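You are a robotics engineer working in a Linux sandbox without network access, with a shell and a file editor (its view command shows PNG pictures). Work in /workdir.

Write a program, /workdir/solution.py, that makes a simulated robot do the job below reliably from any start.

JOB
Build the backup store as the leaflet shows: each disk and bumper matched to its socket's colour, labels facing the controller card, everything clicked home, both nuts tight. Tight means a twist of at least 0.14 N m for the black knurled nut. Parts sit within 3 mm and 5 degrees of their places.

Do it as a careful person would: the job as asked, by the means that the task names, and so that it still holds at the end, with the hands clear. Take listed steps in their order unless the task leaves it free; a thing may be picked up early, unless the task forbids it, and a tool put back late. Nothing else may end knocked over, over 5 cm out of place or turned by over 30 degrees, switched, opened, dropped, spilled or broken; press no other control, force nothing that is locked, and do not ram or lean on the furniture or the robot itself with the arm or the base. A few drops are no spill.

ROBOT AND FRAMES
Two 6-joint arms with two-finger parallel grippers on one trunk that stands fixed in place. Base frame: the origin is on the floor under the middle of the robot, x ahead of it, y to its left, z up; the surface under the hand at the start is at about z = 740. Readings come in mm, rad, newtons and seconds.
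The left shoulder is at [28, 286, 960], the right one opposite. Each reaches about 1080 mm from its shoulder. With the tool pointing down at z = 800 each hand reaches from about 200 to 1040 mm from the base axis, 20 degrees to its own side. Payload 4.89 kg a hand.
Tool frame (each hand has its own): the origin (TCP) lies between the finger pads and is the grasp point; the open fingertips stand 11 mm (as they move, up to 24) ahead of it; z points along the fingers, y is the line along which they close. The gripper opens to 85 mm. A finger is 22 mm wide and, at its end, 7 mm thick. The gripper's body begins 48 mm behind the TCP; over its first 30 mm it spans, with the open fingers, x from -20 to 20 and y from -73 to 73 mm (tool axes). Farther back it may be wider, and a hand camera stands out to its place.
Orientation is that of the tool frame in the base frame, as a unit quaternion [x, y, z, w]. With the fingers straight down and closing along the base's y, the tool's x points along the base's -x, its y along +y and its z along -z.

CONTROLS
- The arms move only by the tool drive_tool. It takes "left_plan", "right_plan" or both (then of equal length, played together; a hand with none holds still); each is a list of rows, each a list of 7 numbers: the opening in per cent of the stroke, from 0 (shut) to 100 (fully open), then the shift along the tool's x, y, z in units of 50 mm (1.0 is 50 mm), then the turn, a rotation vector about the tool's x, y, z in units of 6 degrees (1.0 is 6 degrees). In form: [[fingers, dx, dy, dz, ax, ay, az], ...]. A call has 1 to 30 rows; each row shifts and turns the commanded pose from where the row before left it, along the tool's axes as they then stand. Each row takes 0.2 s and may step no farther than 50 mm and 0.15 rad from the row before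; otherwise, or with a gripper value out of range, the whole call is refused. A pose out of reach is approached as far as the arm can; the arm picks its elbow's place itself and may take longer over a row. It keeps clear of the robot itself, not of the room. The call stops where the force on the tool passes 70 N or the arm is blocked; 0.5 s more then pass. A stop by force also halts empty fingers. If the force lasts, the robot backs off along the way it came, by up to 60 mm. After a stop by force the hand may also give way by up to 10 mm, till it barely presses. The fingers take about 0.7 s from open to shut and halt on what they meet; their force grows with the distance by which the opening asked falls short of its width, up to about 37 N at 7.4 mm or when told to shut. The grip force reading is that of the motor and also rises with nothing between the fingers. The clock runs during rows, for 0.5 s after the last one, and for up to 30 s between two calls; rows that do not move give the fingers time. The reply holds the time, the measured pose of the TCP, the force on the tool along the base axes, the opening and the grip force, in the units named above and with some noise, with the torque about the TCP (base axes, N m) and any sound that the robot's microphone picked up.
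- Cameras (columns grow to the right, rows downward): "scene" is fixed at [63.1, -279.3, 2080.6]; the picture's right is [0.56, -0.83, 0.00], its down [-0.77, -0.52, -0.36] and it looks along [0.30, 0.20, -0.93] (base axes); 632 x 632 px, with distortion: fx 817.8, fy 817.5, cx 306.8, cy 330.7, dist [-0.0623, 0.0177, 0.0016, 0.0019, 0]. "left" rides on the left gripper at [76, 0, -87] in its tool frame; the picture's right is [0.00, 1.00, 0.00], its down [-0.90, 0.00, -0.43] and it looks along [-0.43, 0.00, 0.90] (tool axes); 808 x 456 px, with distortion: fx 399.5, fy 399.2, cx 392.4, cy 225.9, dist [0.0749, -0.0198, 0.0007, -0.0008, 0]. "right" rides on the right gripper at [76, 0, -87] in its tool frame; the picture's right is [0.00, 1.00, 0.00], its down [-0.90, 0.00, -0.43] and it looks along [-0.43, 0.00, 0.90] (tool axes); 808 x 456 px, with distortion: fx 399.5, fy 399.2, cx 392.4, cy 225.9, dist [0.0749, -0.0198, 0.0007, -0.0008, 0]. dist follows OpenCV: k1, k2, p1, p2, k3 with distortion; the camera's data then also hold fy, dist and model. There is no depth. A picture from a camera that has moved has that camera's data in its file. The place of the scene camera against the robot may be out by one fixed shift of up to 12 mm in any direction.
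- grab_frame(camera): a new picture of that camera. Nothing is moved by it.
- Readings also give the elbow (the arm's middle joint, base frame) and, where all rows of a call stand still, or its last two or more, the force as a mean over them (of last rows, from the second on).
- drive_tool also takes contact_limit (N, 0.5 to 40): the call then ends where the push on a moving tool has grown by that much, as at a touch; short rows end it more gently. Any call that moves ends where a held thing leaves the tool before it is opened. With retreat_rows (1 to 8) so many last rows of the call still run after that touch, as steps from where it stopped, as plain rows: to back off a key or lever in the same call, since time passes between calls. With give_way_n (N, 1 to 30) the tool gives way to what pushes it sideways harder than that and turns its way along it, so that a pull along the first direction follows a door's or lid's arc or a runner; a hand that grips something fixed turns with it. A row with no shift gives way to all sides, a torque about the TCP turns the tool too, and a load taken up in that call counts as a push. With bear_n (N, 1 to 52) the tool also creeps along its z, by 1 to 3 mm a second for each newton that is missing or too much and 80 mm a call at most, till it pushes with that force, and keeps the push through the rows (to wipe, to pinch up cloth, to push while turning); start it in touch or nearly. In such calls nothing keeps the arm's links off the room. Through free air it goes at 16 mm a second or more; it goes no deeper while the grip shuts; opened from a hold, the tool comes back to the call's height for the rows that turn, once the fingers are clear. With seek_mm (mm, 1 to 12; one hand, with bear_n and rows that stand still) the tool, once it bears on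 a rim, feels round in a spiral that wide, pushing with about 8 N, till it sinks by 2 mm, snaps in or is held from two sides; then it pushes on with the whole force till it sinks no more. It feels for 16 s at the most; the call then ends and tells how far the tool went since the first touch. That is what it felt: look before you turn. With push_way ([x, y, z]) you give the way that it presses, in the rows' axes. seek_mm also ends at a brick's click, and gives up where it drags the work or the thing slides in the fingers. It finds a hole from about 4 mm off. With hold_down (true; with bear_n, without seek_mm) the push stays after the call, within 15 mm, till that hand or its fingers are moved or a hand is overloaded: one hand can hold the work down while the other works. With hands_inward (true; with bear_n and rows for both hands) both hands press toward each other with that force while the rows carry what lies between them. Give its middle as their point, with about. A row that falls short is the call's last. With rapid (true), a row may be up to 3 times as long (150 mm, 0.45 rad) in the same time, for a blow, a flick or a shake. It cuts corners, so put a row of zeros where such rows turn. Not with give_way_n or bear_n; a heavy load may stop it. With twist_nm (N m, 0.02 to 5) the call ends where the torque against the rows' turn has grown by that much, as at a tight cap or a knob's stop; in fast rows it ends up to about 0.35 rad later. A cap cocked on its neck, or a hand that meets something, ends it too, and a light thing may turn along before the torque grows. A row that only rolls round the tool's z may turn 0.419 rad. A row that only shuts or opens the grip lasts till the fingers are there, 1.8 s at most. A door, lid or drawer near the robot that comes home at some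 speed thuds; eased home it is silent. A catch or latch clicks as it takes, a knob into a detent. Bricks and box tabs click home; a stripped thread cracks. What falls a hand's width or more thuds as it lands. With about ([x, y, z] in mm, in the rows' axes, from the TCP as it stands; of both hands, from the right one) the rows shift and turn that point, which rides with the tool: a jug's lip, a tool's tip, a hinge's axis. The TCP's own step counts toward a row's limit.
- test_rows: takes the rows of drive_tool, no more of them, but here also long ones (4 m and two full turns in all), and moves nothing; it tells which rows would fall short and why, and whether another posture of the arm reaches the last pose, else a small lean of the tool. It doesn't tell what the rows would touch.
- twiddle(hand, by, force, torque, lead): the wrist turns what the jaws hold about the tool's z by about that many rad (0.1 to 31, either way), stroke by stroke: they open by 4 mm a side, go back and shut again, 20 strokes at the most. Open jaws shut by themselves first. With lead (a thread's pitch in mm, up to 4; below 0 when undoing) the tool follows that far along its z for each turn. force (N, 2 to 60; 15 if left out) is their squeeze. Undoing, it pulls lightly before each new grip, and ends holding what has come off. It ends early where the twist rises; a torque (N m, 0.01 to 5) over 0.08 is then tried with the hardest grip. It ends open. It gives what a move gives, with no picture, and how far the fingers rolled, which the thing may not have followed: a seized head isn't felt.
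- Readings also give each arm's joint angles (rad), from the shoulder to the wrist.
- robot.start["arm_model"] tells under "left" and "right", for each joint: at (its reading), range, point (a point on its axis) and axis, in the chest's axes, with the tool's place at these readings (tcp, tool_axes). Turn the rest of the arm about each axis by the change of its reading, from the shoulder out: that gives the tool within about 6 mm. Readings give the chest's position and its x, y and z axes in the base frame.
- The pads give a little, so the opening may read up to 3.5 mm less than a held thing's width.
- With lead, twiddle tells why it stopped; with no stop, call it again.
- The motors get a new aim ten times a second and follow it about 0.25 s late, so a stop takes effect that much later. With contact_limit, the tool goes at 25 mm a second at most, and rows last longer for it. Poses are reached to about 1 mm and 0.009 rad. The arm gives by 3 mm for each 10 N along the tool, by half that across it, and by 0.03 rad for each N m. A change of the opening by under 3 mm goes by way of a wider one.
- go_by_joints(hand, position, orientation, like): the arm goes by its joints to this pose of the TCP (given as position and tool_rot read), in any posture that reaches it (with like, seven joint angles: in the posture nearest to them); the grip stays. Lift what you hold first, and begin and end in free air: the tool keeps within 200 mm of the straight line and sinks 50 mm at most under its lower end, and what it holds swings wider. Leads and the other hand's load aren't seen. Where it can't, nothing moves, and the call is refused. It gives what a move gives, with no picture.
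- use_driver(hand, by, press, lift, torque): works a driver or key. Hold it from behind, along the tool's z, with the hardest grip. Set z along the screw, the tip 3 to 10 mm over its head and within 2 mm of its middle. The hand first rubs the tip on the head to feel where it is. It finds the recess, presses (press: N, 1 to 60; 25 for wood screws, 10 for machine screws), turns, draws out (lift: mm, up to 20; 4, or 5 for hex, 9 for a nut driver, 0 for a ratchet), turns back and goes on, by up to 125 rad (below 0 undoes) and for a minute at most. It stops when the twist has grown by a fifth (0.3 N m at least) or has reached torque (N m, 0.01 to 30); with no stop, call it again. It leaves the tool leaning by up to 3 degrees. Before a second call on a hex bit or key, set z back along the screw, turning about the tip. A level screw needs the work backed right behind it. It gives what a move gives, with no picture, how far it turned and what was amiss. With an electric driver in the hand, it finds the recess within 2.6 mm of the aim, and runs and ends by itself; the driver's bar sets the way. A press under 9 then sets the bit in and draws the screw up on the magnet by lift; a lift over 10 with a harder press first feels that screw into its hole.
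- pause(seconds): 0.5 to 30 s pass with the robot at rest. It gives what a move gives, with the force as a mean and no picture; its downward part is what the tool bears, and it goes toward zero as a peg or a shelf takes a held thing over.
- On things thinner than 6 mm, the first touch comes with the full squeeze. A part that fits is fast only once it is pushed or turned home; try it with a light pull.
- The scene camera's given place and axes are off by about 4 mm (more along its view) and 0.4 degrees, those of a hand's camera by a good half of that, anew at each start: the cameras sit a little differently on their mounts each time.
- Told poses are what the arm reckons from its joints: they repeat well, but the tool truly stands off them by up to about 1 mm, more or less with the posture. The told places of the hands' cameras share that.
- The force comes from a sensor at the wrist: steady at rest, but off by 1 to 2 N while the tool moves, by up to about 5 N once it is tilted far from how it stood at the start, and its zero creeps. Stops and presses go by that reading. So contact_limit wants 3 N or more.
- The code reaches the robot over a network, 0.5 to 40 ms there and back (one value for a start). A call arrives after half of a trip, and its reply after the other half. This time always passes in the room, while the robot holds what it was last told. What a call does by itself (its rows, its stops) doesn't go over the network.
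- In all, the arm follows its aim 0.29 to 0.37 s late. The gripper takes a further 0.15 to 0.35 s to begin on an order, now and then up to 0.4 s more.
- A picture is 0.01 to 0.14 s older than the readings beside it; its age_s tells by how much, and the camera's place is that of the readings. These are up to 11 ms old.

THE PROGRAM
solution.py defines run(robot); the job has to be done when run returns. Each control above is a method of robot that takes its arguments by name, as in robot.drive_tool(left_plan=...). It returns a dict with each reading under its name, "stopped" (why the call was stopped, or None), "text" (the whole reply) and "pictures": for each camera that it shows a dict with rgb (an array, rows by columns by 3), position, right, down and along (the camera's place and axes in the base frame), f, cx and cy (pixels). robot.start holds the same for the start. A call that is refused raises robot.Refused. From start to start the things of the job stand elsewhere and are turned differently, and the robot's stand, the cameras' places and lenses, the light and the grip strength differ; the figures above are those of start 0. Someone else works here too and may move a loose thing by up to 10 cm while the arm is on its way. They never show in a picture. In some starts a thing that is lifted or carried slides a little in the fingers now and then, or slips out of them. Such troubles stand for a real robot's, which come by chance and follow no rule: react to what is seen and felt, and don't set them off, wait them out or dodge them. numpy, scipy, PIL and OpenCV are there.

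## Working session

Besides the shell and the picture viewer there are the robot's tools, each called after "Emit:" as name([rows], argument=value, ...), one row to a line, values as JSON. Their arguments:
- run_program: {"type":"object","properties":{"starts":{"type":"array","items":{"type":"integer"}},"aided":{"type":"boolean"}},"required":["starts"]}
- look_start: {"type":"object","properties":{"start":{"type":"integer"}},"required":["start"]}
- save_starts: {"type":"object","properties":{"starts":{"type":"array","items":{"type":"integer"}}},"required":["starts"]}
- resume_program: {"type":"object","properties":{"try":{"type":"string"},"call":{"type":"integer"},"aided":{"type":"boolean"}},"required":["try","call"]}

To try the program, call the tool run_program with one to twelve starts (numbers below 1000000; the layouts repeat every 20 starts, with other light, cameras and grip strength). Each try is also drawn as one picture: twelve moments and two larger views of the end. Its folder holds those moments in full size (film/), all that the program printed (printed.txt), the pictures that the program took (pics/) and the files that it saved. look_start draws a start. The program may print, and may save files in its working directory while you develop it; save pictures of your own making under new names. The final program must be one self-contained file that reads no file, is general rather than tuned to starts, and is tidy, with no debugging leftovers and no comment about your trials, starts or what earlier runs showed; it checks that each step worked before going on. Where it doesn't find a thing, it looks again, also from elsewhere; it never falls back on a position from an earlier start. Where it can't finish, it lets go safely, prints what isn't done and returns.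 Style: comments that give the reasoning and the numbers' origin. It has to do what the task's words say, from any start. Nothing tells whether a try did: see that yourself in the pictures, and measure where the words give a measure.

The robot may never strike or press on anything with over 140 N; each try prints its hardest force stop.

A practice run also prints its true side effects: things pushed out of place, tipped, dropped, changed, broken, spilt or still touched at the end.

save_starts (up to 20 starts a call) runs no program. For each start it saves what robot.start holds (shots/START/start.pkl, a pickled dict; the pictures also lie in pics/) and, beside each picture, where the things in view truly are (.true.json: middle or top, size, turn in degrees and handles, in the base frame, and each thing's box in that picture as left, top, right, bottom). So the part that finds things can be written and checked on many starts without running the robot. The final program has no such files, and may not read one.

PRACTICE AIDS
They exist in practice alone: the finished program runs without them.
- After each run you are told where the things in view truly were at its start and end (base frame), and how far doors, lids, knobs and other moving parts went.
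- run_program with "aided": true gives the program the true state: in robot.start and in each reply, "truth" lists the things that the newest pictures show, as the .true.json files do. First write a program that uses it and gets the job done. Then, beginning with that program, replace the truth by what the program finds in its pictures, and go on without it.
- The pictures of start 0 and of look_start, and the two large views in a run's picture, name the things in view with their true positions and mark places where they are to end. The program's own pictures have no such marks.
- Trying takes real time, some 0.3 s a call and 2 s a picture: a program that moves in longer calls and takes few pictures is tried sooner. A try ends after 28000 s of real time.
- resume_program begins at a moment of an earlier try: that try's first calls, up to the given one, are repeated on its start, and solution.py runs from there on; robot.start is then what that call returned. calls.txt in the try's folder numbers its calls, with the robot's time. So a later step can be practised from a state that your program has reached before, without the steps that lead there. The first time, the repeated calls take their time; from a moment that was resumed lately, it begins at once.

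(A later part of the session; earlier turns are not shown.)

```bash
cd /workdir; cat dev/dv.py; cat dev/rec.py; cat dev/lg.sh; cat dev/s3.py; ls -d runs/* 2>/dev/null | tail -12
```

```text
import sys,os,pickle,glob,json
import numpy as np, cv2
np.set_printoptions(precision=2,suppress=True,linewidth=170)
for f in sorted(glob.glob('/workdir/src/[a-z]_*.py')): exec(compile(open(f).read(),f,'exec'))
View.image=property(lambda v:v.rgb*v.gain); View.raw=property(lambda v:v.rgb)
def loadview(f):
    d=pickle.load(open(f,'rb')); p=d['pic']; s=d['state']
    h=min(('left','right'),key=lambda h:abs(norm(np.array(s[h+'_position'])-p['position'])-115))
    T=np.eye(4); T[:3,:3]=Rotation.from_quat(s[h+'_tool_rot']).as_matrix(); T[:3,3]=s[h+'_position']
    v=View(p,h,T,s[h+'_grip_width']); v.name=os.path.basename(f)[:-4]; v.state=s
    return v
def draw(o,s=3,crop=True,T=None):
    v=o.view; im=cv2.resize((255*(np.clip(v.image,0,255)/255.)**.75).astype('u1')[:,:,::-1],None,fx=s,fy=s,interpolation=cv2.INTER_CUBIC)
    at=o.at if T is None else v.project(apply(T,o.points))
    for a,f,w,n in zip(at,o.found,o.weight,o.across):
        r=abs((a-f)@n)
        c=(0,255,0) if w>0 and r<.5 else (0,255,255) if w>0 and r<1 else (0,0,255) if w>0 else (255,0,255)
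        cv2.circle(im,tuple(int(round(16*q)) for q in (a+.5)*s-.5),20,c,-1,cv2.LINE_AA,4)
    if crop and len(at):
        lo=np.maximum(at.min(0)-15,0)*s; hi=(at.max(0)+15)*s
        im=im[int(lo[1]):int(hi[1]),int(lo[0]):int(hi[0])]
    im=np.ascontiguousarray(im)
    cv2.putText(im,getattr(v,'name',''),(3,12),0,.45,(0,255,255))
    return im
def mosaic(ims,out,W=1600):
    rows=[];cur=[];w=0
    for i in ims:
        if i.shape[1]>W: i=cv2.resize(i,None,fx=W/i.shape[1],fy=W/i.shape[1],interpolation=cv2.INTER_AREA)[:,:W]
        if w+i.shape[1]>W: rows.append(cur);cur=[];w=0
        cur.append(i);w+=i.shape[1]
    rows.append(cur); o=[]
    for r in rows:
        h=max(i.shape[0] for i in r); m=np.zeros((h,W,3),'u1'); x=0
        for i in r: m[:i.shape[0],x:x+i.shape[1]]=i; x+=i.shape[1]
        o.append(m)
    cv2.imwrite(out,np.vstack(o))
def pv(v,T,axes,off,ra,rb,s=6,grid=10,gamma=.7):
    """plane view in object frame T; axes e.g. (0,1); off = coordinate of the third axis"""
    a=np.arange(ra[0],ra[1],1/s); b=np.arange(rb[1],rb[0],-1/s); aa,bb=np.meshgrid(a,b)
    P=np.full(aa.shape+(3,),float(off)); P[...,axes[0]]=aa; P[...,axes[1]]=bb
    uv=v.project(apply(T,P)).astype('f4')
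    im=cv2.remap(np.clip(v.image,0,255).astype('u1')[:,:,::-1].copy(),uv,None,cv2.INTER_CUBIC)
    im=(255*(im/255.)**gamma).astype('u1'); ov=im.copy()
    for t in range(int(np.ceil(ra[0]/grid))*grid,int(ra[1])+1,grid):
        c=int(round((t-ra[0])*s)); cv2.line(ov,(c,0),(c,im.shape[0]),(0,0,255),1)
        for i in (im,ov): cv2.putText(i,str(t),(c+1,10),0,.35,(0,255,255))
    for t in range(int(np.ceil(rb[0]/grid))*grid,int(rb[1])+1,grid):
        c=int(round((rb[1]-t)*s)); cv2.line(ov,(0,c),(im.shape[1],c),(0,0,255),1)
        for i in (im,ov): cv2.putText(i,str(t),(1,c-1),0,.35,(0,255,255))
    return cv2.addWeighted(im,.7,ov,.3,0)
def dimfit(views,make,P,T0s,sigT,sigP=2.,cams=None,reaches=(4,2,1.5,1.5),others=(),perview=(.3,.3,.3,.03,.03,.03),fixed=(),bias=True,quiet=False):
    """fit named dimensions P (dict) + object poses T0s (list; all of the same shape) + per-view camera noise (+ per-hand camera fix when cams is a dict)"""
    names=list(P); p0=np.array([P[n] for n in names],float)
    nP=len(names); nT=len(T0s); hands=sorted(cams) if cams is not None else []
    sig=np.r_[[0 if n in fixed else sigP for n in names],np.tile(sigT,nT),np.tile([3,3,3,.5,.5,.5],len(hands)),.5 if bias else 0,np.tile(perview,len(views))]
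    x=np.zeros(len(sig)); iT=nP; iH=iT+6*nT; iB=iH+6*len(hands); iV=iB+1
    cam0=[v.camera if cams is None else v.told for v in views]
    def cam(x,k):
        c=cam0[k]
        if cams is not None:
            j=iH+6*hands.index(views[k].hand); c=c@pose(x[j:j+3],x[j+3:j+6])
        j=iV+6*k; return c@pose(x[j:j+3],x[j+3:j+6])
    Tof=lambda x,i:nudged(T0s[i],x[iT+6*i:iT+6*i+6],T0s[i][:3,3])
    mk=lambda x:make(dict(zip(names,p0+x[:nP])))
    for reach in reaches:
        S=mk(x); dB=[]
        for k in range(nP):
            y=x.copy(); y[k]+=.01; dB.append((mk(y).blocks-S.blocks)/.01)
        dB=np.array(dB).reshape(nP,len(S.blocks),2,3); items=[]
        for k,v in enumerate(views):
            v.camera=cam(x,k)
            for i in range(nT):
                o=Outline(v,S,Tof(x,i),list(others)+[(S,Tof(x,j)) for j in range(nT) if j!=i],reach).match(reach)
                if not len(o.points): continue
                t=(o.points[:,None]-S.blocks[None,:,0])/np.maximum(S.blocks[:,1]-S.blocks[:,0],1e-6)
                ins=np.all((t>-1e-6)&(t<1+1e-6),2); on=((abs(t)<1e-6)|(abs(t-1)<1e-6)).sum(2)*1.
                rr=np.hypot(t[...,0]-.5,t[...,1]-.5); on[:,len(S.boxes):]=np.where(abs(rr-.5)<1e-6,3,0)[:,len(S.boxes):]
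                b=(ins*on).argmax(1); t=t[np.arange(len(b)),b]
                D=dB[:,b,0]*(1-t)+dB[:,b,1]*t
                items.append((k,i,o,D,np.sign(o.change.sum(1))))
        xl=x.copy()
        def res(x,it):
            k,i,o,D,sg=it; pts=o.points+np.tensordot(x[:nP]-xl[:nP],D,1)
            return np.sum((o.view.pixels(apply(inv(cam(x,k))@Tof(x,i),pts))-o.found)*o.across,1)+sg*x[iB]
        for cut in (max(2.5,reach),max(1.5,reach/2),max(1,reach/3)):
            H=np.zeros((len(x),len(x))); g=np.zeros(len(x)); allr=[]
            for it in items:
                k,i,o=it[:3]; idx=list(range(nP))+list(range(iT+6*i,iT+6*i+6))+[iB]+list(range(iV+6*k,iV+6*k+6))
                if cams is not None: j=iH+6*hands.index(views[k].hand); idx+=list(range(j,j+6))
                idx=[j for j in idx if sig[j]>0]
                r=res(x,it); J=[]
                for j in idx:
                    y=x.copy(); y[j]+=1e-3; J.append((res(y,it)-r)/1e-3)
                J=np.array(J).T; w=o.weight*np.maximum(1-(r/cut)**2,0)**2/.5**2
                H[np.ix_(idx,idx)]+=J.T@(w[:,None]*J); g[idx]+=J.T@(w*r); allr.append(r[o.weight>0])
            fr=np.flatnonzero(sig>0); Hf=H[np.ix_(fr,fr)]+np.diag(sig[fr]**-2.)
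            x[fr]-=np.linalg.solve(Hf,g[fr]+x[fr]/sig[fr]**2)
    sd=np.zeros(len(x)); sd[fr]=np.sqrt(np.diag(np.linalg.inv(Hf))); r=np.concatenate(allr)
    if not quiet:
        print('rms %.2f inl %.2f n %d bias %.2f'%(r[abs(r)<1].std(),np.mean(abs(r)<1),len(r),x[iB]))
        print('  '.join('%s=%.2f(%.2f)'%(n,p0[k]+x[k],sd[k]) for k,n in enumerate(names)))
        for i in range(nT): print('pose',Tof(x,i)[:3,3],turn_of(Tof(x,i)))
    for j,h in enumerate(hands): cams[h]=pose(x[iH+6*j:iH+6*j+3],x[iH+6*j+3:iH+6*j+6]); print(h,x[iH+6*j:iH+6*j+6])
    for k,v in enumerate(views): v.camera=cam(x,k)
    return mk(x),[Tof(x,i) for i in range(nT)],x[iV:].reshape(-1,6)
MOUNT_=np.eye(4); MOUNT_[:3,:3]=np.array([[0,1,0],[-.90259,0,-.43051],[-.43051,0,.90259]]).T; MOUNT_[:3,3]=[76,0,-87]
def toolmode(v):
    v.tool[:3,:3]=v.told[:3,:3]@MOUNT_[:3,:3].T; v.told=v.tool@MOUNT_; v.camera=v.told; return v
def shotview(i,h):
    s=pickle.load(open(f'/workdir/shots/{i}/start.pkl','rb'))
    T=np.eye(4); T[:3,:3]=Rotation.from_quat(s[h+'_tool_rot']).as_matrix(); T[:3,3]=s[h+'_position']
    v=View(s['pictures'][h],h,T,s[h+'_grip_width']); v.name=f'{i}{h}'; return toolmode(v)
FIX0={'left':pose([-.3,1.9,-1.9],[-.14,0,-.2]),'right':pose([-.1,-1.,1.3],[-.3,-.1,.2])}
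def lv(n,run='runs/003_start0/'):
    v=loadview(run+n+'.pkl'); v.camera=v.told@FIX0[v.hand]; return v
def ld(f):
    d=pickle.load(open(f,'rb')); t=d['told']
    v=View(dict(rgb=d['rgb'],position=t[:3,3],right=t[:3,0],down=t[:3,1],along=t[:3,2],f=d['focal'][0],fy=d['focal'][1],cx=d['centre'][0],cy=d['centre'][1],dist=d['dist']),d['hand'],d['tool'],d['opening'])
    v.camera=d['camera']; v.name=os.path.basename(f)[:-5]; v.extra=d; return v
def lds(run,pat='*'):
    return [ld(f) for f in sorted(glob.glob(f'/workdir/runs/{run}/{pat}.view'))]
def bgr(v,s=1,raw=False,gamma=1):
    im=(v.raw if raw else np.clip(v.image,0,255))[:,:,::-1]; im=(255*(im/255.)**gamma).astype('u1')
    im=np.ascontiguousarray(cv2.resize(im,None,fx=s,fy=s,interpolation=cv2.INTER_AREA if s<1 else cv2.INTER_CUBIC))
    cv2.putText(im,getattr(v,'name',''),(3,12),0,.45,(0,255,255)); return im
def wire(v,S,T,s=2,pad=25,gamma=.6,box=None,others=()):
    """all visible edge points of a shape drawn small over an enlarged picture"""
    eye=v.camera[:3,3]; pts,_=S.edges(apply(inv(T),eye)); w=apply(T,pts); at=v.project(w)
    d=cast([(S,T)]+list(others)+gripper_bodies(v),eye,unit(w-eye))[0]; at=at[(d>norm(w-eye)-1)&v.inside(at)]
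    im=bgr(v,s,gamma=gamma)
    for a in at: cv2.circle(im,tuple(int(round(16*q)) for q in (a+.5)*s-.5),14,(0,255,255),-1,cv2.LINE_AA,4)
    lo,hi=(np.maximum(at.min(0)-pad,0),at.max(0)+pad) if box is None else np.reshape(box,(2,2))
    im=np.ascontiguousarray(im[int(lo[1]*s):int(hi[1]*s),int(lo[0]*s):int(hi[0]*s)]); cv2.putText(im,v.name,(3,12),0,.45,(0,0,255)); return im
def shape_of(name):
    n=name.split('_')[2]
    if 'disk' in n: return disk_shape(n.split('-')[0])
    if 'bumper' in n: return bumper_shape(n.split('-')[0])
    return globals()[n.upper()]
_PARTS=parts_in_order()
def scene_of(v):
    st=v.extra['state']; sc=Scene.__new__(Scene); sc.parts=[dataclasses.replace(p) for p in _PARTS]; sc.base=st['base']; sc.outline=st['outline']
    for p,(n,T,seated,last) in zip(sc.parts,st['parts']): p.pose,p.seated,p.last=T,seated,last
    sc.stands=[([DISK_RACK,FAN_RACK,BLOCK][k],T) for k,T in st['stands']]
    sc.leaflet=[(Shape(blunt=[('unknown',*b.T.ravel())]),T) for b,T in st['leaflet']]
    sc.bare=st.get('bare'); sc.ground=None; sc.backdrop=[]
    for p,T in zip(sc.parts,st.get('slots',[])): p.slot=T
    return sc


# ---- development only: log and save what the hands see
import pickle as _pk, time as _time, traceback as _tb, builtins as _bi
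np.set_printoptions(precision=2, suppress=True, linewidth=200)
_N, TAG, _LOG, TRUTH, _JOB, _QUIET = [0], [''], open('log.txt', 'w'), [[]], [None], [0]
def log(*a):
    _bi.print(*a, file=_LOG); _LOG.flush()
def print(*a):
    log('PRINT', *a); _bi.print(*a)
def P(T):
    return 'None' if T is None else '(%s / %s)' % (','.join('%.1f' % q for q in T[:3, 3]), ','.join('%.1f' % q for q in turn_of(T)))
class Spy:
    def __init__(self, robot): self.r = robot; self.start = robot.start; self.Refused = robot.Refused; self.n = 0
    def __getattr__(self, name):
        def call(**k):
            self.n += 1; reply = getattr(self.r, name)(**k)
            if name == 'grab_frame': TRUTH[0] = reply.get('truth', [])
            return reply
        return call
def true_of(part, near):
    c = [t for t in TRUTH[0] if part.name.split()[0] in t['name'] and part.name.split()[-1] in t['name'] and 'rack' not in t['name'] and 'block' not in t['name']]
    return min(c, key=lambda t: norm(np.array(t['centre']) - near)) if c else None
def true_err(part, T):
    m = apply(T, part.shape.middle); t = true_of(part, m)
    return 'true %s dyaw %.0f tilt %s' % ((np.array(t['centre']) - m).round(1), (t['yaw'] - yaw_of(T) + 90) % 180 - 90, t['tilt']) if t else 'true -'
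def wrapm(cls, name):
    """logging wrapper; an error in the logging itself is noted and the wrapped call's outcome stands"""
    def deco(f):
        old = getattr(cls, name)
        def new(*a, **k):
            out = []
            def inner(*a2, **k2):
                try: out.append((True, old(*a2, **k2)))
                except Exception as e: out.append((False, e)); raise
                return out[-1][1]
            try: return f(inner, *a, **k)
            except Exception as e:
                if not out or out[-1][1] is not e: log('LOGERR', name, repr(e))
                if not out: return old(*a, **k)
                if out[-1][0]: return out[-1][1]
                raise out[-1][1]
        setattr(cls, name, new)
    return deco
def state():
    sc = _JOB[0].scene
    return dict(base=sc.base, outline=sc.outline, parts=[(p.name, p.pose, p.seated, p.last) for p in sc.parts], slots=[p.slot for p in sc.parts], bare=None if sc.bare is None else sc.bare.astype('f4'),
                stands=[([DISK_RACK, FAN_RACK, BLOCK].index(s), T) for s, T in sc.stands], leaflet=[(s.bounds, T) for s, T in sc.leaflet],
                mounts=[h.mount for h in _JOB[0].arms.hands], goals=[h.goal for h in _JOB[0].arms.hands], aims=[h.aim for h in _JOB[0].arms.hands])
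_PLAN = [None]
@wrapm(Hand, 'look')
def _(old, self):
    v = old(self); _N[0] += 1; v.name = '%03d_%s_%s' % (_N[0], self.name[0], TAG[0].replace(' ', '-'))
    pl = _PLAN[0]
    _pk.dump(dict(rgb=v.rgb, told=v.told, tool=v.tool, camera=v.camera, hand=v.hand, opening=v.opening, focal=v.focal, centre=v.centre, dist=v.dist, truth=TRUTH[0], state=state(),
                  plan=pl and dict(part=_JOB[0].scene.parts.index(pl.part), held=pl.held, nominal=inv(pl.hold.tool), gripped=pl.gripped, pinch=pl.hold.pinch, width=pl.hold.width, may_swing=pl.may_swing, pick=pl.pick, put=pl.put)), open(v.name + '.view', 'wb'))
    log('  look', v.name, 'call', self.robot.n)
    return v
@wrapm(Hand, 'note')
def _(old, self, reply):
    old(self, reply)
    extra = [l for l in reply['text'].split('\n') if not l.startswith(('left', 'right', 'chest', 'time', 'hardest', 'stops so'))]
    e = inv(getattr(self, 'goal', self.tool)) @ self.tool
    f = lambda v, n=1: ','.join('%.*f' % (n, q) for q in v)
    log(' %.0f %s %s h%.0f e%s/%s F%s M%s w%.1f q%.0f %s' % (reply['time'], self.name[0], f(self.tool[:3, 3]), heading(self.tool), f(self.tool[:3, :3] @ e[:3, 3]), f(turn_of(e)), f(self.force, 0), f(reply[self.name + '_moment'], 2), self.opening, reply[self.name + '_finger_force'], ' | '.join(extra).replace("the force on the tool changed by as much as was asked; the commanded pose now lies on the row's line, as far along as the tool got", 'TOUCH').replace('; the commanded pose is now the measured one', '')))
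_judged, _J = judged, []
def judged(*a, **k):
    r = _judged(*a, **k); _J.append(r); return r
def tagged(name):
    @wrapm(Job, name)
    def _(old, self, x=None, *a, **k):
        part = getattr(x, 'part', x); before = TAG[0]
        if isinstance(x, Plan): _PLAN[0] = x
        TAG[0] = (part.name + '_' if isinstance(part, Part) else '') + name.replace('_', ''); _J.clear(); t0 = _time.process_time()
        if name == 'attempt': n = self.arms.hands[0].robot.n; log('==', part.name, 'call', n, 'cpu %.0f' % _time.process_time()); _pk.dump(state(), open('state_%04d.pk' % n, 'wb'))
        try: r = old(self, *([] if x is None else [x]), *a, **k); return r
        finally:
            TAG[0] = before
            if name == 'survey': log('SURVEY cpu %.0f' % (_time.process_time() - t0), 'missing', [p.name for p in self.scene.parts if p.pose is None], 'base', P(self.scene.base), [P(inv(MOUNT) @ h.mount) for h in self.arms.hands])
            if name == 'inspect': log('INSPECT', part.name, ['%.2f' % j[0] for j in _J], 'moved', P(inv(x.pick) @ part.pose) if part.pose is not None else '', true_err(part, part.pose if part.pose is not None else x.pick))
            if name == 'take': log('TAKE', part.name, x.hand.name, 'seats' if x.seats else 'RELAY', 'w%.0f cost %.1f lean %.0f m%d' % (x.hold.width, x.hold.cost, lean_of(x.pick @ x.hold.tool), x.margin), ['%.2f' % j[0] for j in _J], 'opening %.1f' % x.hand.opening)
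            if name == 'search_for': log('SEARCH cpu %.0f' % (_time.process_time() - t0), part.name, P(part.pose), true_err(part, part.pose) if part.pose is not None else true_of(part, np.zeros(3)))
            if name == 'examine' and _J: log('EXAMINE %.2f' % _J[-1][0], P(_J[-1][1]), 'tilt %.0f' % tilt_of(_J[-1][1]), true_err(part, _J[-1][1]))
            if name == 'confirm': S = self.scene.base @ x.put; log('CONFIRM', part.name, ['%.2f %s' % (j[0], P(inv(S) @ j[1])) for j in _J], true_err(part, S), part.seated)
for _n in ('survey', 'search_for', 'examine', 'inspect', 'take', 'line_up', 'confirm', 'set_down', 'drag', 'attempt'): tagged(_n)
@wrapm(Job, 'watch_hold')
def _(old, self, plan, view):
    _J.clear(); g = plan.gripped; old(self, plan, view)
    log('HOLD', plan.part.name, 'same' if g is plan.gripped else 'MOVED', P(plan.held @ plan.hold.tool), '%.2f slid %.2f swung %.2f' % (_J[0][0], max(j[0] for j in _J[2:12]), max([j[0] for j in _J[12:]] or [0])), true_err(plan.part, view.tool @ plan.held))
_F = []
@wrapm(Fit, '__init__')
def _(old, self, *a, **k):
    old(self, *a, **k); _F[:] = [self]
@wrapm(Scene, 'follow_base')
def _(old, self, *a, **k):
    B = self.base; r = old(self, *a, **k); log('BASE %.2f' % _F[0].share, P(inv(B) @ self.base)); return r
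@wrapm(Scene, 'sightings')
def _(old, self, part, *a):
    _J.clear(); t0 = _time.process_time(); r = old(self, part, *a)
    log('SIGHT cpu %.0f' % (_time.process_time() - t0), ['%.2f' % j[0] for j in _J], [true_err(part, T) for T in r[:2]], true_of(part, np.zeros(3))); return r
@wrapm(Arms, 'choose')
def _(old, self, *a):
    t0 = _time.process_time()
    try: return old(self, *a)
    finally:
        if _time.process_time() - t0 > 8: log('CHOOSE cpu %.0f' % (_time.process_time() - t0))
@wrapm(Arms, 'way_out')
def _(old, self, part):
    r = old(self, part); log('DRAG', part.name, r[0].name, P(r[1]), r[2].round()); return r
@wrapm(Hand, 'drive')
def _(old, self, poses, **k):
    if 'seek_mm' in k: log('SEEK at gap %.1f' % _JOB[0].gap(_PLAN[0]))
    return old(self, poses, **k)
@wrapm(Job, 'push')
def _(old, self, plan, *a):
    r = old(self, plan, *a); log('PUSH', plan.part.name, r, 'gap %.1f' % self.gap(plan), 'click' * plan.hand.clicked); return r
@wrapm(Job, 'tighten')
def _(old, self, plan):
    r = old(self, plan); log('TIGHTEN', r, 'gap %.1f' % self.gap(plan)); return r
@wrapm(Job, '__init__')
def _(old, self, robot):
    _JOB[0] = self; old(self, Spy(robot))
_run = run
def run(robot):
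    try: _run(robot)
    except Exception:
        log('Trace', _tb.format_exc()); _bi.print('CRASH', _tb.format_exc().split('\n')[-2])
    import resource; log('END cpu %.0f mem %d' % (_time.process_time(), resource.getrusage(0).ru_maxrss / 1024))
#!/bin/bash
# lg.sh run : the log without plain moves
grep -E '^[A-Z=]|heard|stopped|Trace' /workdir/runs/$1/log.txt | grep -v '^ .*TOUCH$' | cut -c1-${2:-170}
"""s3.py part runs: replay the survey's search for one kind of part"""
exec(open('/workdir/dev/dv.py').read())
name=sys.argv[1]; o=[]
for run in sys.argv[2:]:
    vs=lds(run,'*survey')[-12:]; w=ld(sorted(glob.glob(f'runs/{run}/*_inspect.view'))[0]); sc=scene_of(w)
    for v in vs: v.camera=v.tool@w.extra['state']['mounts'][v.hand=='right']
    p=[q for q in sc.parts if q.name==name][0]; T0=p.pose; p.pose=None
    for q in sc.parts[-2:]: q.pose=None
    R=[]; m=sc.measure; sc.measure=lambda *a:(R.append(m(*a)),R[-1])[1]
    ok=sc.find(p,vs); T=sc.either_way(vs,p,p.pose) if ok else T0
    print(run,ok,['%.2f e%.0f'%(s,norm(S[:3,3]-T0[:3,3])) for s,S in R],'dyaw %.0f'%wrap(yaw_of(T)-yaw_of(T0)),flush=True)
runs/018_start20
runs/018_start24
runs/018_start31
runs/018_start33
runs/019_start36
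runs/019_start37
runs/019_start38
runs/019_start39
runs/019_start40
runs/019_start41
runs/019_start42
runs/019_start53
```

```bash
cd /workdir; cat src/a_core.py; cat src/h_scene.py
```

```text
import contextlib
import dataclasses
import functools
import itertools
import re

import cv2
import numpy as np
from scipy import ndimage
from scipy.spatial import KDTree
from scipy.spatial.transform import Rotation


# ------------------------------------------------------------------ poses
# A pose is a 4 x 4 matrix, in mm. Angles are in degrees unless a name says otherwise.

def pose(position=(0, 0, 0), turn=(0, 0, 0)):
    """The pose with this place and this rotation vector (degrees)."""
    T = np.eye(4)
    T[:3, :3] = cv2.Rodrigues(np.radians(np.asarray(turn, float)))[0]
    T[:3, 3] = position
    return T


def shift(x=0., y=0., z=0.):
    return pose((x, y, z))


def spin(yaw):
    return pose(turn=(0, 0, yaw))


def inv(T):
    out = np.eye(4)
    out[:3, :3] = T[:3, :3].T
    out[:3, 3] = -T[:3, :3].T @ T[:3, 3]
    return out


def apply(T, points):
    return np.asarray(points, float) @ T[:3, :3].T + T[:3, 3]


def turn_of(T):
    return Rotation.from_matrix(T[:3, :3]).as_rotvec(degrees=True)


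def yaw_of(T):
    return np.degrees(np.arctan2(T[1, 0], T[0, 0]))


def tilt_of(T):
    return np.degrees(np.arccos(np.clip(T[..., 2, 2], -1, 1)))


def raised(T, z):
    """T at another height."""
    return shift(z=z - T[2, 3]) @ T


def wrap(angle):
    return (angle + 180.) % 360. - 180.


def norm(v):
    return np.sqrt(np.einsum('...i,...i', v, v))


def unit(v):
    return v / np.maximum(norm(v), 1e-9)[..., None]


def nudged(T, x, pivot):
    """T shifted by x[:3] and turned by x[3:] about the pivot, all in the frame that T maps into."""
    return shift(*(pivot + x[:3])) @ pose(turn=x[3:6]) @ shift(*-pivot) @ T


# ------------------------------------------------------------------ what is where

UPRIGHT, TUMBLED = (2.5, 2.5, 0, 0, 0, 4), (4, 4, 4, 9, 9, 9)       # how far the tries of a search lie apart
# Marks for how well a part shows, as judged tells it.
SHOWS = .95                 # found: look-alikes stay under this
DOUBTFUL = .7               # enough where it is expected
ABSENT = .35                # what bare bench or an empty seat stay under
CELL, CORNER, CELLS = 2., np.array([0., -1100.]), (750, 1100)       # the grid of the maps of the bench
STANCES = [pose(turn=turn) for turn in ((0, 0, 0), (0, 90, 0), (0, -90, 0), (90, 0, 0), (-90, 0, 0), (180, 0, 0))]


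def grid_around(centre, radius, step):
    places = np.stack(np.meshgrid(*[np.arange(-radius, radius + 1, step)] * 2), -1).reshape(-1, 2)
    return places[norm(places) <= radius] + centre[:2]


def at_height(places, z):
    return np.c_[places, np.full(len(places), z)]


def cell_of(places):
    """The number of the map's cell that each place (x, y) lies in."""
    x, y = (np.clip((places[..., k] - CORNER[k]) / CELL, 0, CELLS[k] - 1).astype(np.int32) for k in (0, 1))
    return x * CELLS[1] + y


def widened(values, by):
    """A map with each cell raised to the highest value within this many mm."""
    return cv2.dilate(values, cv2.getStructuringElement(cv2.MORPH_ELLIPSE, (2 * int(by / CELL) + 1,) * 2))


def room_in(area):
    """A map of how far each cell lies inside an area."""
    return CELL * cv2.distanceTransform(np.uint8(area), cv2.DIST_L2, 5)


def height_map(bodies):
    """The bodies' heights over the bench; their skins leave holes, which widening fills."""
    points = np.concatenate([apply(T, shape.skin[0]) for shape, T in bodies])
    heights = np.zeros(CELLS, np.float32)
    np.maximum.at(heights.ravel(), cell_of(points), np.float32(points[:, 2] - BENCH_Z))
    return heights


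def standing(shape, stance):
    """The pose in which a shape, turned so, rests at z = 0 with the middle of its hull over the origin."""
    return shift(*-apply(stance, shape.hull.mean(0))[:2], -apply(stance, shape.corners)[:, 2].min()) @ stance


def settled(shape, T, floor=BENCH_Z):
    """T set level if it is nearly so, and on the floor if it is nearly there: that is truer than any picture.

    The shape's middle, which is the best measured, stays put."""
    if not len(shape.boxes) and 20 < tilt_of(T) < 160:
        T = T @ spin(np.degrees(np.arctan2(T[2, 1], T[2, 0])))          # a round thing is given a level y
    up = max((T[:3, :3] @ stance[2, :3] for stance in STANCES), key=lambda axis: axis[2])
    if up[2] < np.cos(np.radians(4 if shape.length > 50 else 10)):
        return T
    T = nudged(T, np.r_[0, 0, 0, np.degrees(np.cross(up, (0, 0, 1)))], apply(T, shape.middle))
    gap = apply(T, shape.corners)[:, 2].min() - floor
    return shift(z=-gap) @ T if abs(gap) < 3 else T


def lying_tries(views, shape, stance, floors):
    """What search has to try for a shape that rests in this way on one of these points."""
    middles = floors + apply(standing(shape, stance), shape.hull.mean(0))
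    vote = votes(views, shape, middles)
    likeliest = np.argsort(-vote)[:15000]
    return (np.array([(spin(yaw) @ stance)[:3, :3] for yaw in range(0, 360, 15 if shape.length < 90 else 10)]),
            middles[likeliest[vote[likeliest] > 0]])


def tumbled_tries(views, shape, floors):
    """What search has to try for a shape that leans on things: all turns, near the hearts of the clouds of its paints."""
    low, high = floors.min(0), floors.max(0)
    step = 6. if np.max(high - low) < 600 else 9.
    cells = np.stack(np.meshgrid(*map(np.arange, (*low[:2], BENCH_Z + 3), (*high[:2], BENCH_Z + 170), [step] * 3)), -1)
    borne = KDTree(floors).query(cells, distance_upper_bound=shape.length / 2 + 10)[0] < np.inf
    vote = np.zeros(cells.shape[:3])
    vote[borne] = np.concatenate([votes(views, shape, some) for some in np.array_split(cells[borne], 20)])
    cloud = ndimage.gaussian_filter(np.maximum(vote, 0) ** 2, shape.length / 7 / step, mode='constant')
    peak = (cloud == ndimage.maximum_filter(cloud, 5)) & (cloud > .25 * cloud.max())
    around = np.array(list(itertools.product(range(-2, 3), range(-2, 3), range(-3, 4)))) * min(shape.length / 12, 7)
    turns = Rotation.random(1500, 0).as_matrix()                        # some 12 degrees from any turn
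    return [(turns, heart + around) for heart in cells[peak][np.argsort(-cloud[peak])[:4]]]


def twins(shape, T):
    """The poses that are easily taken for T: those in which the shape fills about the same box.

    The nut is nearly a ball, so that is every way in which it can rest; on collar and rim it leans by 48 degrees."""
    if shape is NUT:
        return [T] + [shift(*apply(T, shape.middle)) @ spin(yaw) @ pose(turn=(0, tilt, 0)) @ shift(*-shape.middle)
                      for tilt in (0, 48, 90, 180) for yaw in range(0, 360, 24 if tilt % 180 else 360)]
    size, turns = np.ptp(shape.bounds, axis=0), Rotation.create_group('O')
    return [T @ nudged(np.eye(4), np.r_[0, 0, 0, turn.as_rotvec(degrees=True)], shape.middle) for turn in turns
            if np.abs(np.abs(turn.apply(size)) - size).max() < 5]


def judged(views, shape, T, sigma, others, frame=np.eye(4)):
    """A pose refined on the edges, and before it how well the shape shows there.

    That is the agreement of the colours plus the share of the edges found: over 1.2 for a part in plain sight."""
    fit = Fit(views, shape, T, sigma, others, (4, 2, 1.5), frame)
    return agreement(views, shape, fit.pose[None], 1000, others)[0] + fit.share, fit.pose


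def best(candidates):
    return max(candidates, key=lambda candidate: candidate[0], default=(-1., None))


class Scene:
    """What is known of the bench: where it is bare, its outline, the leaflet, the base, the stands and the parts."""

    def __init__(self):
        self.parts = parts_in_order()
        self.bare = self.outline = self.base = self.ground = None
        self.stands, self.leaflet, self.backdrop = [], [], []

    def place(self, part):
        return self.base @ part.seat if part.seated else part.pose

    def bodies(self, without=None):
        return [(BASE, self.base)] + self.stands + [(part.shape, self.place(part)) for part in self.parts
                                                    if part is not without and self.place(part) is not None]

    def obstacles(self, without=None):
        return self.bodies(without) + self.leaflet

    def explain(self, views, part, shadowed=False):
        """Set aside in these views all that known things other than the part account for."""
        for view in views:
            view.evidence = Evidence(view, self.obstacles(part), shadowed)
        return views

    def in_seat(self, part, T):
        """Whether a part at the pose T stands in its guides, the right way round."""
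        off = inv(self.base @ part.seat) @ T
        turned = 0 if part.thread else min(abs(wrap(yaw_of(off) - turn)) for turn in part.turns)
        return norm(off[:2, 3]) < 3 and -3 < off[2, 3] < part.rim - 2 and max(tilt_of(off), turned) < 7

    def find_base(self, views):
        """Search the views for the base, less what the seated parts cover of it. True if found."""
        covered = [('unknown', *apply(part.seat, part.shape.bounds).T.ravel() + (-4, 4, -4, 4, 0, 0))
                   for part in self.parts if part.seated]
        shape, floors = far_base_shape(covered), at_height(grid_around(np.array([600., 0.]), 450, 8.), BENCH_Z)
        score, T = best(search(views, shape, [lying_tries(views, shape, STANCES[0], floors)], UPRIGHT, 4))
        if score > (.2 if covered else .5):
            self.base = T
        return self.base is T

    def follow_base(self, views, load=(), loose=1):
        """Refit the base with what is seated on it: it lies loose and creeps. False if it is not about where it was.

        The walls only hide things here: their dark ribs give poor edges."""
        riders = [part for part in self.parts if part.seated and part.shape is not WALL]
        others = [(part.shape, self.place(part)) for part in self.parts
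                  if part not in riders and self.place(part) is not None]
        fit = Fit(views, BASE, settled(BASE, self.base), (1.2 * loose, 1.2 * loose, .4, .03, .03, .4 * loose),
                  others + list(load), (12, 6, 3, 1.5)[loose == 1:], riders=[(part.shape, part.seat) for part in riders])
        if fit.share > .35:
            self.base = fit.pose
        return fit.share > .35

    def map_bench(self, views):
        """The bench's outline, and the room that the leaflet takes: it hides the bench from some 200 mm behind the base."""
        self.bare = bare_bench(views)
        self.outline = cv2.convexHull(self.bare.astype(np.float32))[:, 0]
        x, y = (self.bare - self.base[:2, 3]).T
        rows = np.unique(y[np.abs(y) < 120])
        ends = np.array([x[(y == row) & (x < 350)].max(initial=0) for row in rows])
        slope = np.median([(b - a) / (q - p) for (p, a), (q, b) in itertools.combinations(zip(rows, ends), 2)])
        far = np.median(ends - slope * rows)
        foot = shift(*self.base[:2, 3] + (far, 0), BENCH_Z) @ spin(-np.degrees(np.arctan(slope)))
        x, y, _ = apply(inv(foot), at_height(self.bare, 0)).T
        beside = np.r_[y[(x > 25) & (x < 60) & (np.abs(y) > 60)], -400, 400]
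        slab = Shape(blunt=[('unknown', 0, 200, beside[beside < 0].max(), beside[beside > 0].min(), -100, 320)])
        self.leaflet = [(slab, foot @ pose(turn=(0, 25, 0)))]               # it leans back by some 30 degrees

    def map_ground(self):
        """The heights of what is not part of the job, once the parts are known.

        Where no bare bench shows, something some 60 mm high may lie. Whatever ends the bench at the back may be
        another board like the leaflet, so that is taken to be, strip by strip: the backdrop."""
        x, y = self.bare.T
        slab, T = self.leaflet[0]
        right, left = apply(T, [(0, side, 0) for side in slab.bounds[:, 1]])[:, 1]
        strips = np.r_[np.arange(right - 50, -1100, -50), np.arange(left, 1100, 50)]
        feet = [max(x[(y >= strip) & (y < strip + 50)].max(initial=0), T[0, 3] - 40) for strip in strips]
        sine, cosine = np.sin(np.radians(25)), np.cos(np.radians(25))
        boards = [('unknown', foot * cosine, foot * cosine + 200, strip, strip + 50, foot * sine - 100, foot * sine + 320)
                  for foot, strip in zip(feet, strips)]
        self.backdrop = [(Shape(blunt=boards), pose((0, 0, BENCH_Z), (0, 25, 0)))]
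        places = np.stack(np.meshgrid(*[np.arange(2, count, 5) for count in CELLS], indexing='ij'), -1) * CELL + CORNER
        sky = np.array([700., 0., 1e6])
        rays = unit(at_height(places.reshape(-1, 2), BENCH_Z) - sky)
        tall = sky[2] + cast(self.leaflet + self.backdrop, sky, rays)[0] * rays[:, 2] - BENCH_Z
        bare = np.zeros(CELLS, np.float32)
        bare.ravel()[cell_of(self.bare)] = 1
        unknown = (widened(bare, 12) == 0) & (widened(height_map(self.bodies()), 30) == 0)     # things cast shadows
        self.ground = np.maximum(cv2.resize(np.float32(tall).reshape(places.shape[:2]), CELLS[::-1]), 60 * unknown,
                                 dtype=np.float32)

    def relief(self, without=None):
        """The map of all heights over the bench, and one of how badly a part would land there (0: on open bench).

        Among tall things it may wedge (1); near the bench's edge it may topple over it and be lost (5)."""
        heights = np.maximum(self.ground, height_map(self.bodies(without)))
        crowded = cv2.blur(np.minimum(widened(heights, 6) / 60, 1), (int(120 / CELL),) * 2)
        corners = np.r_[self.outline, self.outline + (400, 0)]              # at the back it is only hidden
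        on_bench = cv2.fillConvexPoly(np.zeros(CELLS, np.uint8), cv2.convexHull(np.int32((corners - CORNER) / CELL)[:, ::-1]), 1)
        return heights, crowded + 5 * np.maximum(1 - room_in(on_bench) / 170, 0) ** 2

    def open_spots(self, part, shoulders):
        """Places where a part can be put down, one well within reach of each shoulder: near the base, and in the open."""
        heights, risk = self.relief(part)
        places = self.bare[self.bare[:, 0] > 330]
        room = room_in(widened(heights, 4) < 3).take(cell_of(places))
        merit, spots = np.minimum(room, 100) - 40 * risk.take(cell_of(places)) - norm(places - self.base[:2, 3]) / 12, []
        for shoulder in shoulders:
            spots.append(places[np.argmax(merit - np.maximum(norm(places - shoulder[:2]) - 720, 0) / 3)])
            merit[norm(places - spots[-1]) < 100] = -np.inf
        return np.array(spots)

    def wrong_end(self, views, part, T, lead):
        """Whether the views favour T turned end for end by more than lead."""
        return len(part.turns) == 1 and right_end(views, part.shape, T, self.bodies(part)) < -lead

    def either_way(self, views, part, T, lead=0.):
        """T, turned where the part's marks show that it lies another way than its outline tells."""
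        T = T @ spin(180 * self.wrong_end(views, part, T, lead))
        return fan_upright(views, T) if part.shape is FAN else T

    def right_way(self, views, part, T):
        """Of T and its twins, the one that the views favour, in doubt the upright one.

        Edges count by number: a plain side explains less."""
        shape, others = part.shape, self.bodies(part)
        fits = [Fit(views, shape, twin, (1.5, 1.5, 1.5, 3, 3, 3), others, (6, 3, 1.5)) for twin in twins(shape, T)]
        most = max(fit.expected for fit in fits) + 10
        T = best([(agreement(views, shape, fit.pose[None], 2000, others)[0] + (fit.found - fit.expected / 2) / most
                   + .02 * fit.pose[2, 2], fit.pose) for fit in fits])[1]
        if part.name.endswith('bumper'):            # it is nearly square across
            rolls = [T @ nudged(np.eye(4), np.r_[0, 0, 0, 0, turn, 0], shape.hull.mean(0)) for turn in range(0, 360, 90)]
            T = max(rolls, key=lambda roll: pocket_depth(views, shape, roll))
        return T

    def measure(self, views, part, T, sigma, shape=None):
        """Refine a part's pose by its colours, then by its edges. Returns how well it shows and the pose."""
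        others, shape = self.bodies(part), shape or part.shape
        return judged(views, shape, climb(views, shape, T, sigma, others=others)[1], np.maximum(sigma, .3), others)

    def on_bench(self, centre, radius, step):
        places = grid_around(centre, radius, step)
        return places[inside_by(self.outline, places) > -25]        # the bench has a rim of another colour

    def find(self, part, views):
        """Search the views for a part that stands as at the start, under no other known thing. True if found."""
        shape, floor = part.waiting or part.shape, BENCH_Z + part.stand
        places = self.on_bench(self.base[:3, 3], 620, 8. if shape is BAR else 4.)
        for other, T in self.obstacles(part):
            if other not in dict(self.stands) or not part.stand:
                own = apply(inv(T), at_height(places, BENCH_Z + 8))
                places = places[~np.all((own > other.bounds[0] - 3) & (own < other.bounds[1] + 3), 1)]
        found = search(views, shape, [lying_tries(views, shape, STANCES[0], at_height(places, floor))], UPRIGHT, 8,
                       self.bodies(part))
        shows, T = best([self.measure(views, part, T, (1, 1, .3, 1, 1, 1), shape)
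                         for score, T in found if score > found[0][0] - .25])
        if shows > SHOWS:
            part.pose = settled(shape, T, floor)
        return shows > SHOWS

    def find_all(self, views):
        """Search for every part; the plainest first, which rule out places for the rest."""
        for kind in ('backplane', 'disk', 'filter', 'fan', 'bar', 'bumper', 'wall', 'card', 'nut'):
            some = [part for part in self.parts if part.name.endswith(kind)]
            found = [part.pose for part in some if self.find(part, views)]
            stand = dict(disk=DISK_RACK, filter=FAN_RACK, backplane=BLOCK).get(kind)
            if stand and len(found) == len(some):
                self.stands.append((stand, shift(*np.mean(found, 0)[:2, 3], BENCH_Z) @ spin(yaw_of(found[0]))))
        for part in self.parts:
            if part.pose is not None:
                part.pose = self.either_way(views, part, part.pose)

    def sightings(self, part, views, centre, radius, guesses):
        """Poses in which the views may show a part that has been moved or has fallen, the likeliest first."""
        shape, others = part.shape, self.obstacles(part)
        self.explain(views, part)
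        sky = np.r_[centre[:2], 1e5]
        rays = unit(at_height(self.on_bench(centre, radius, 8. if shape is BAR else 4.), BENCH_Z) - sky)
        floors = sky + rays * cast(self.bodies(part), sky, rays)[0][:, None]
        tries = [lying_tries(views, shape, stance, floors) for stance in STANCES]
        found = search(views, shape, tries + tumbled_tries(views, shape, floors), TUMBLED, 14, others)
        guesses = guesses + [T for score, T in found if score > found[0][0] - .3]
        seen = sorted((self.measure(views, part, T, (1, 1, 1, 2, 2, 2)) for T in guesses), key=lambda s: -s[0])
        poses = []
        for shows, T in seen:
            # The leaflets picture the parts too; a real one rests on the bench, a known thing or at most a nut.
            points = apply(T, shape.skin[0][:300])
            rests = points[:, 2].min() > BENCH_Z - 6 and clearance(points, self.bodies(part), 30) < 20
            if shows > .5 and rests and all(norm(apply(T, shape.middle) - apply(S, shape.middle)) > 10 for S in poses):
                poses.append(T)
        return poses
```

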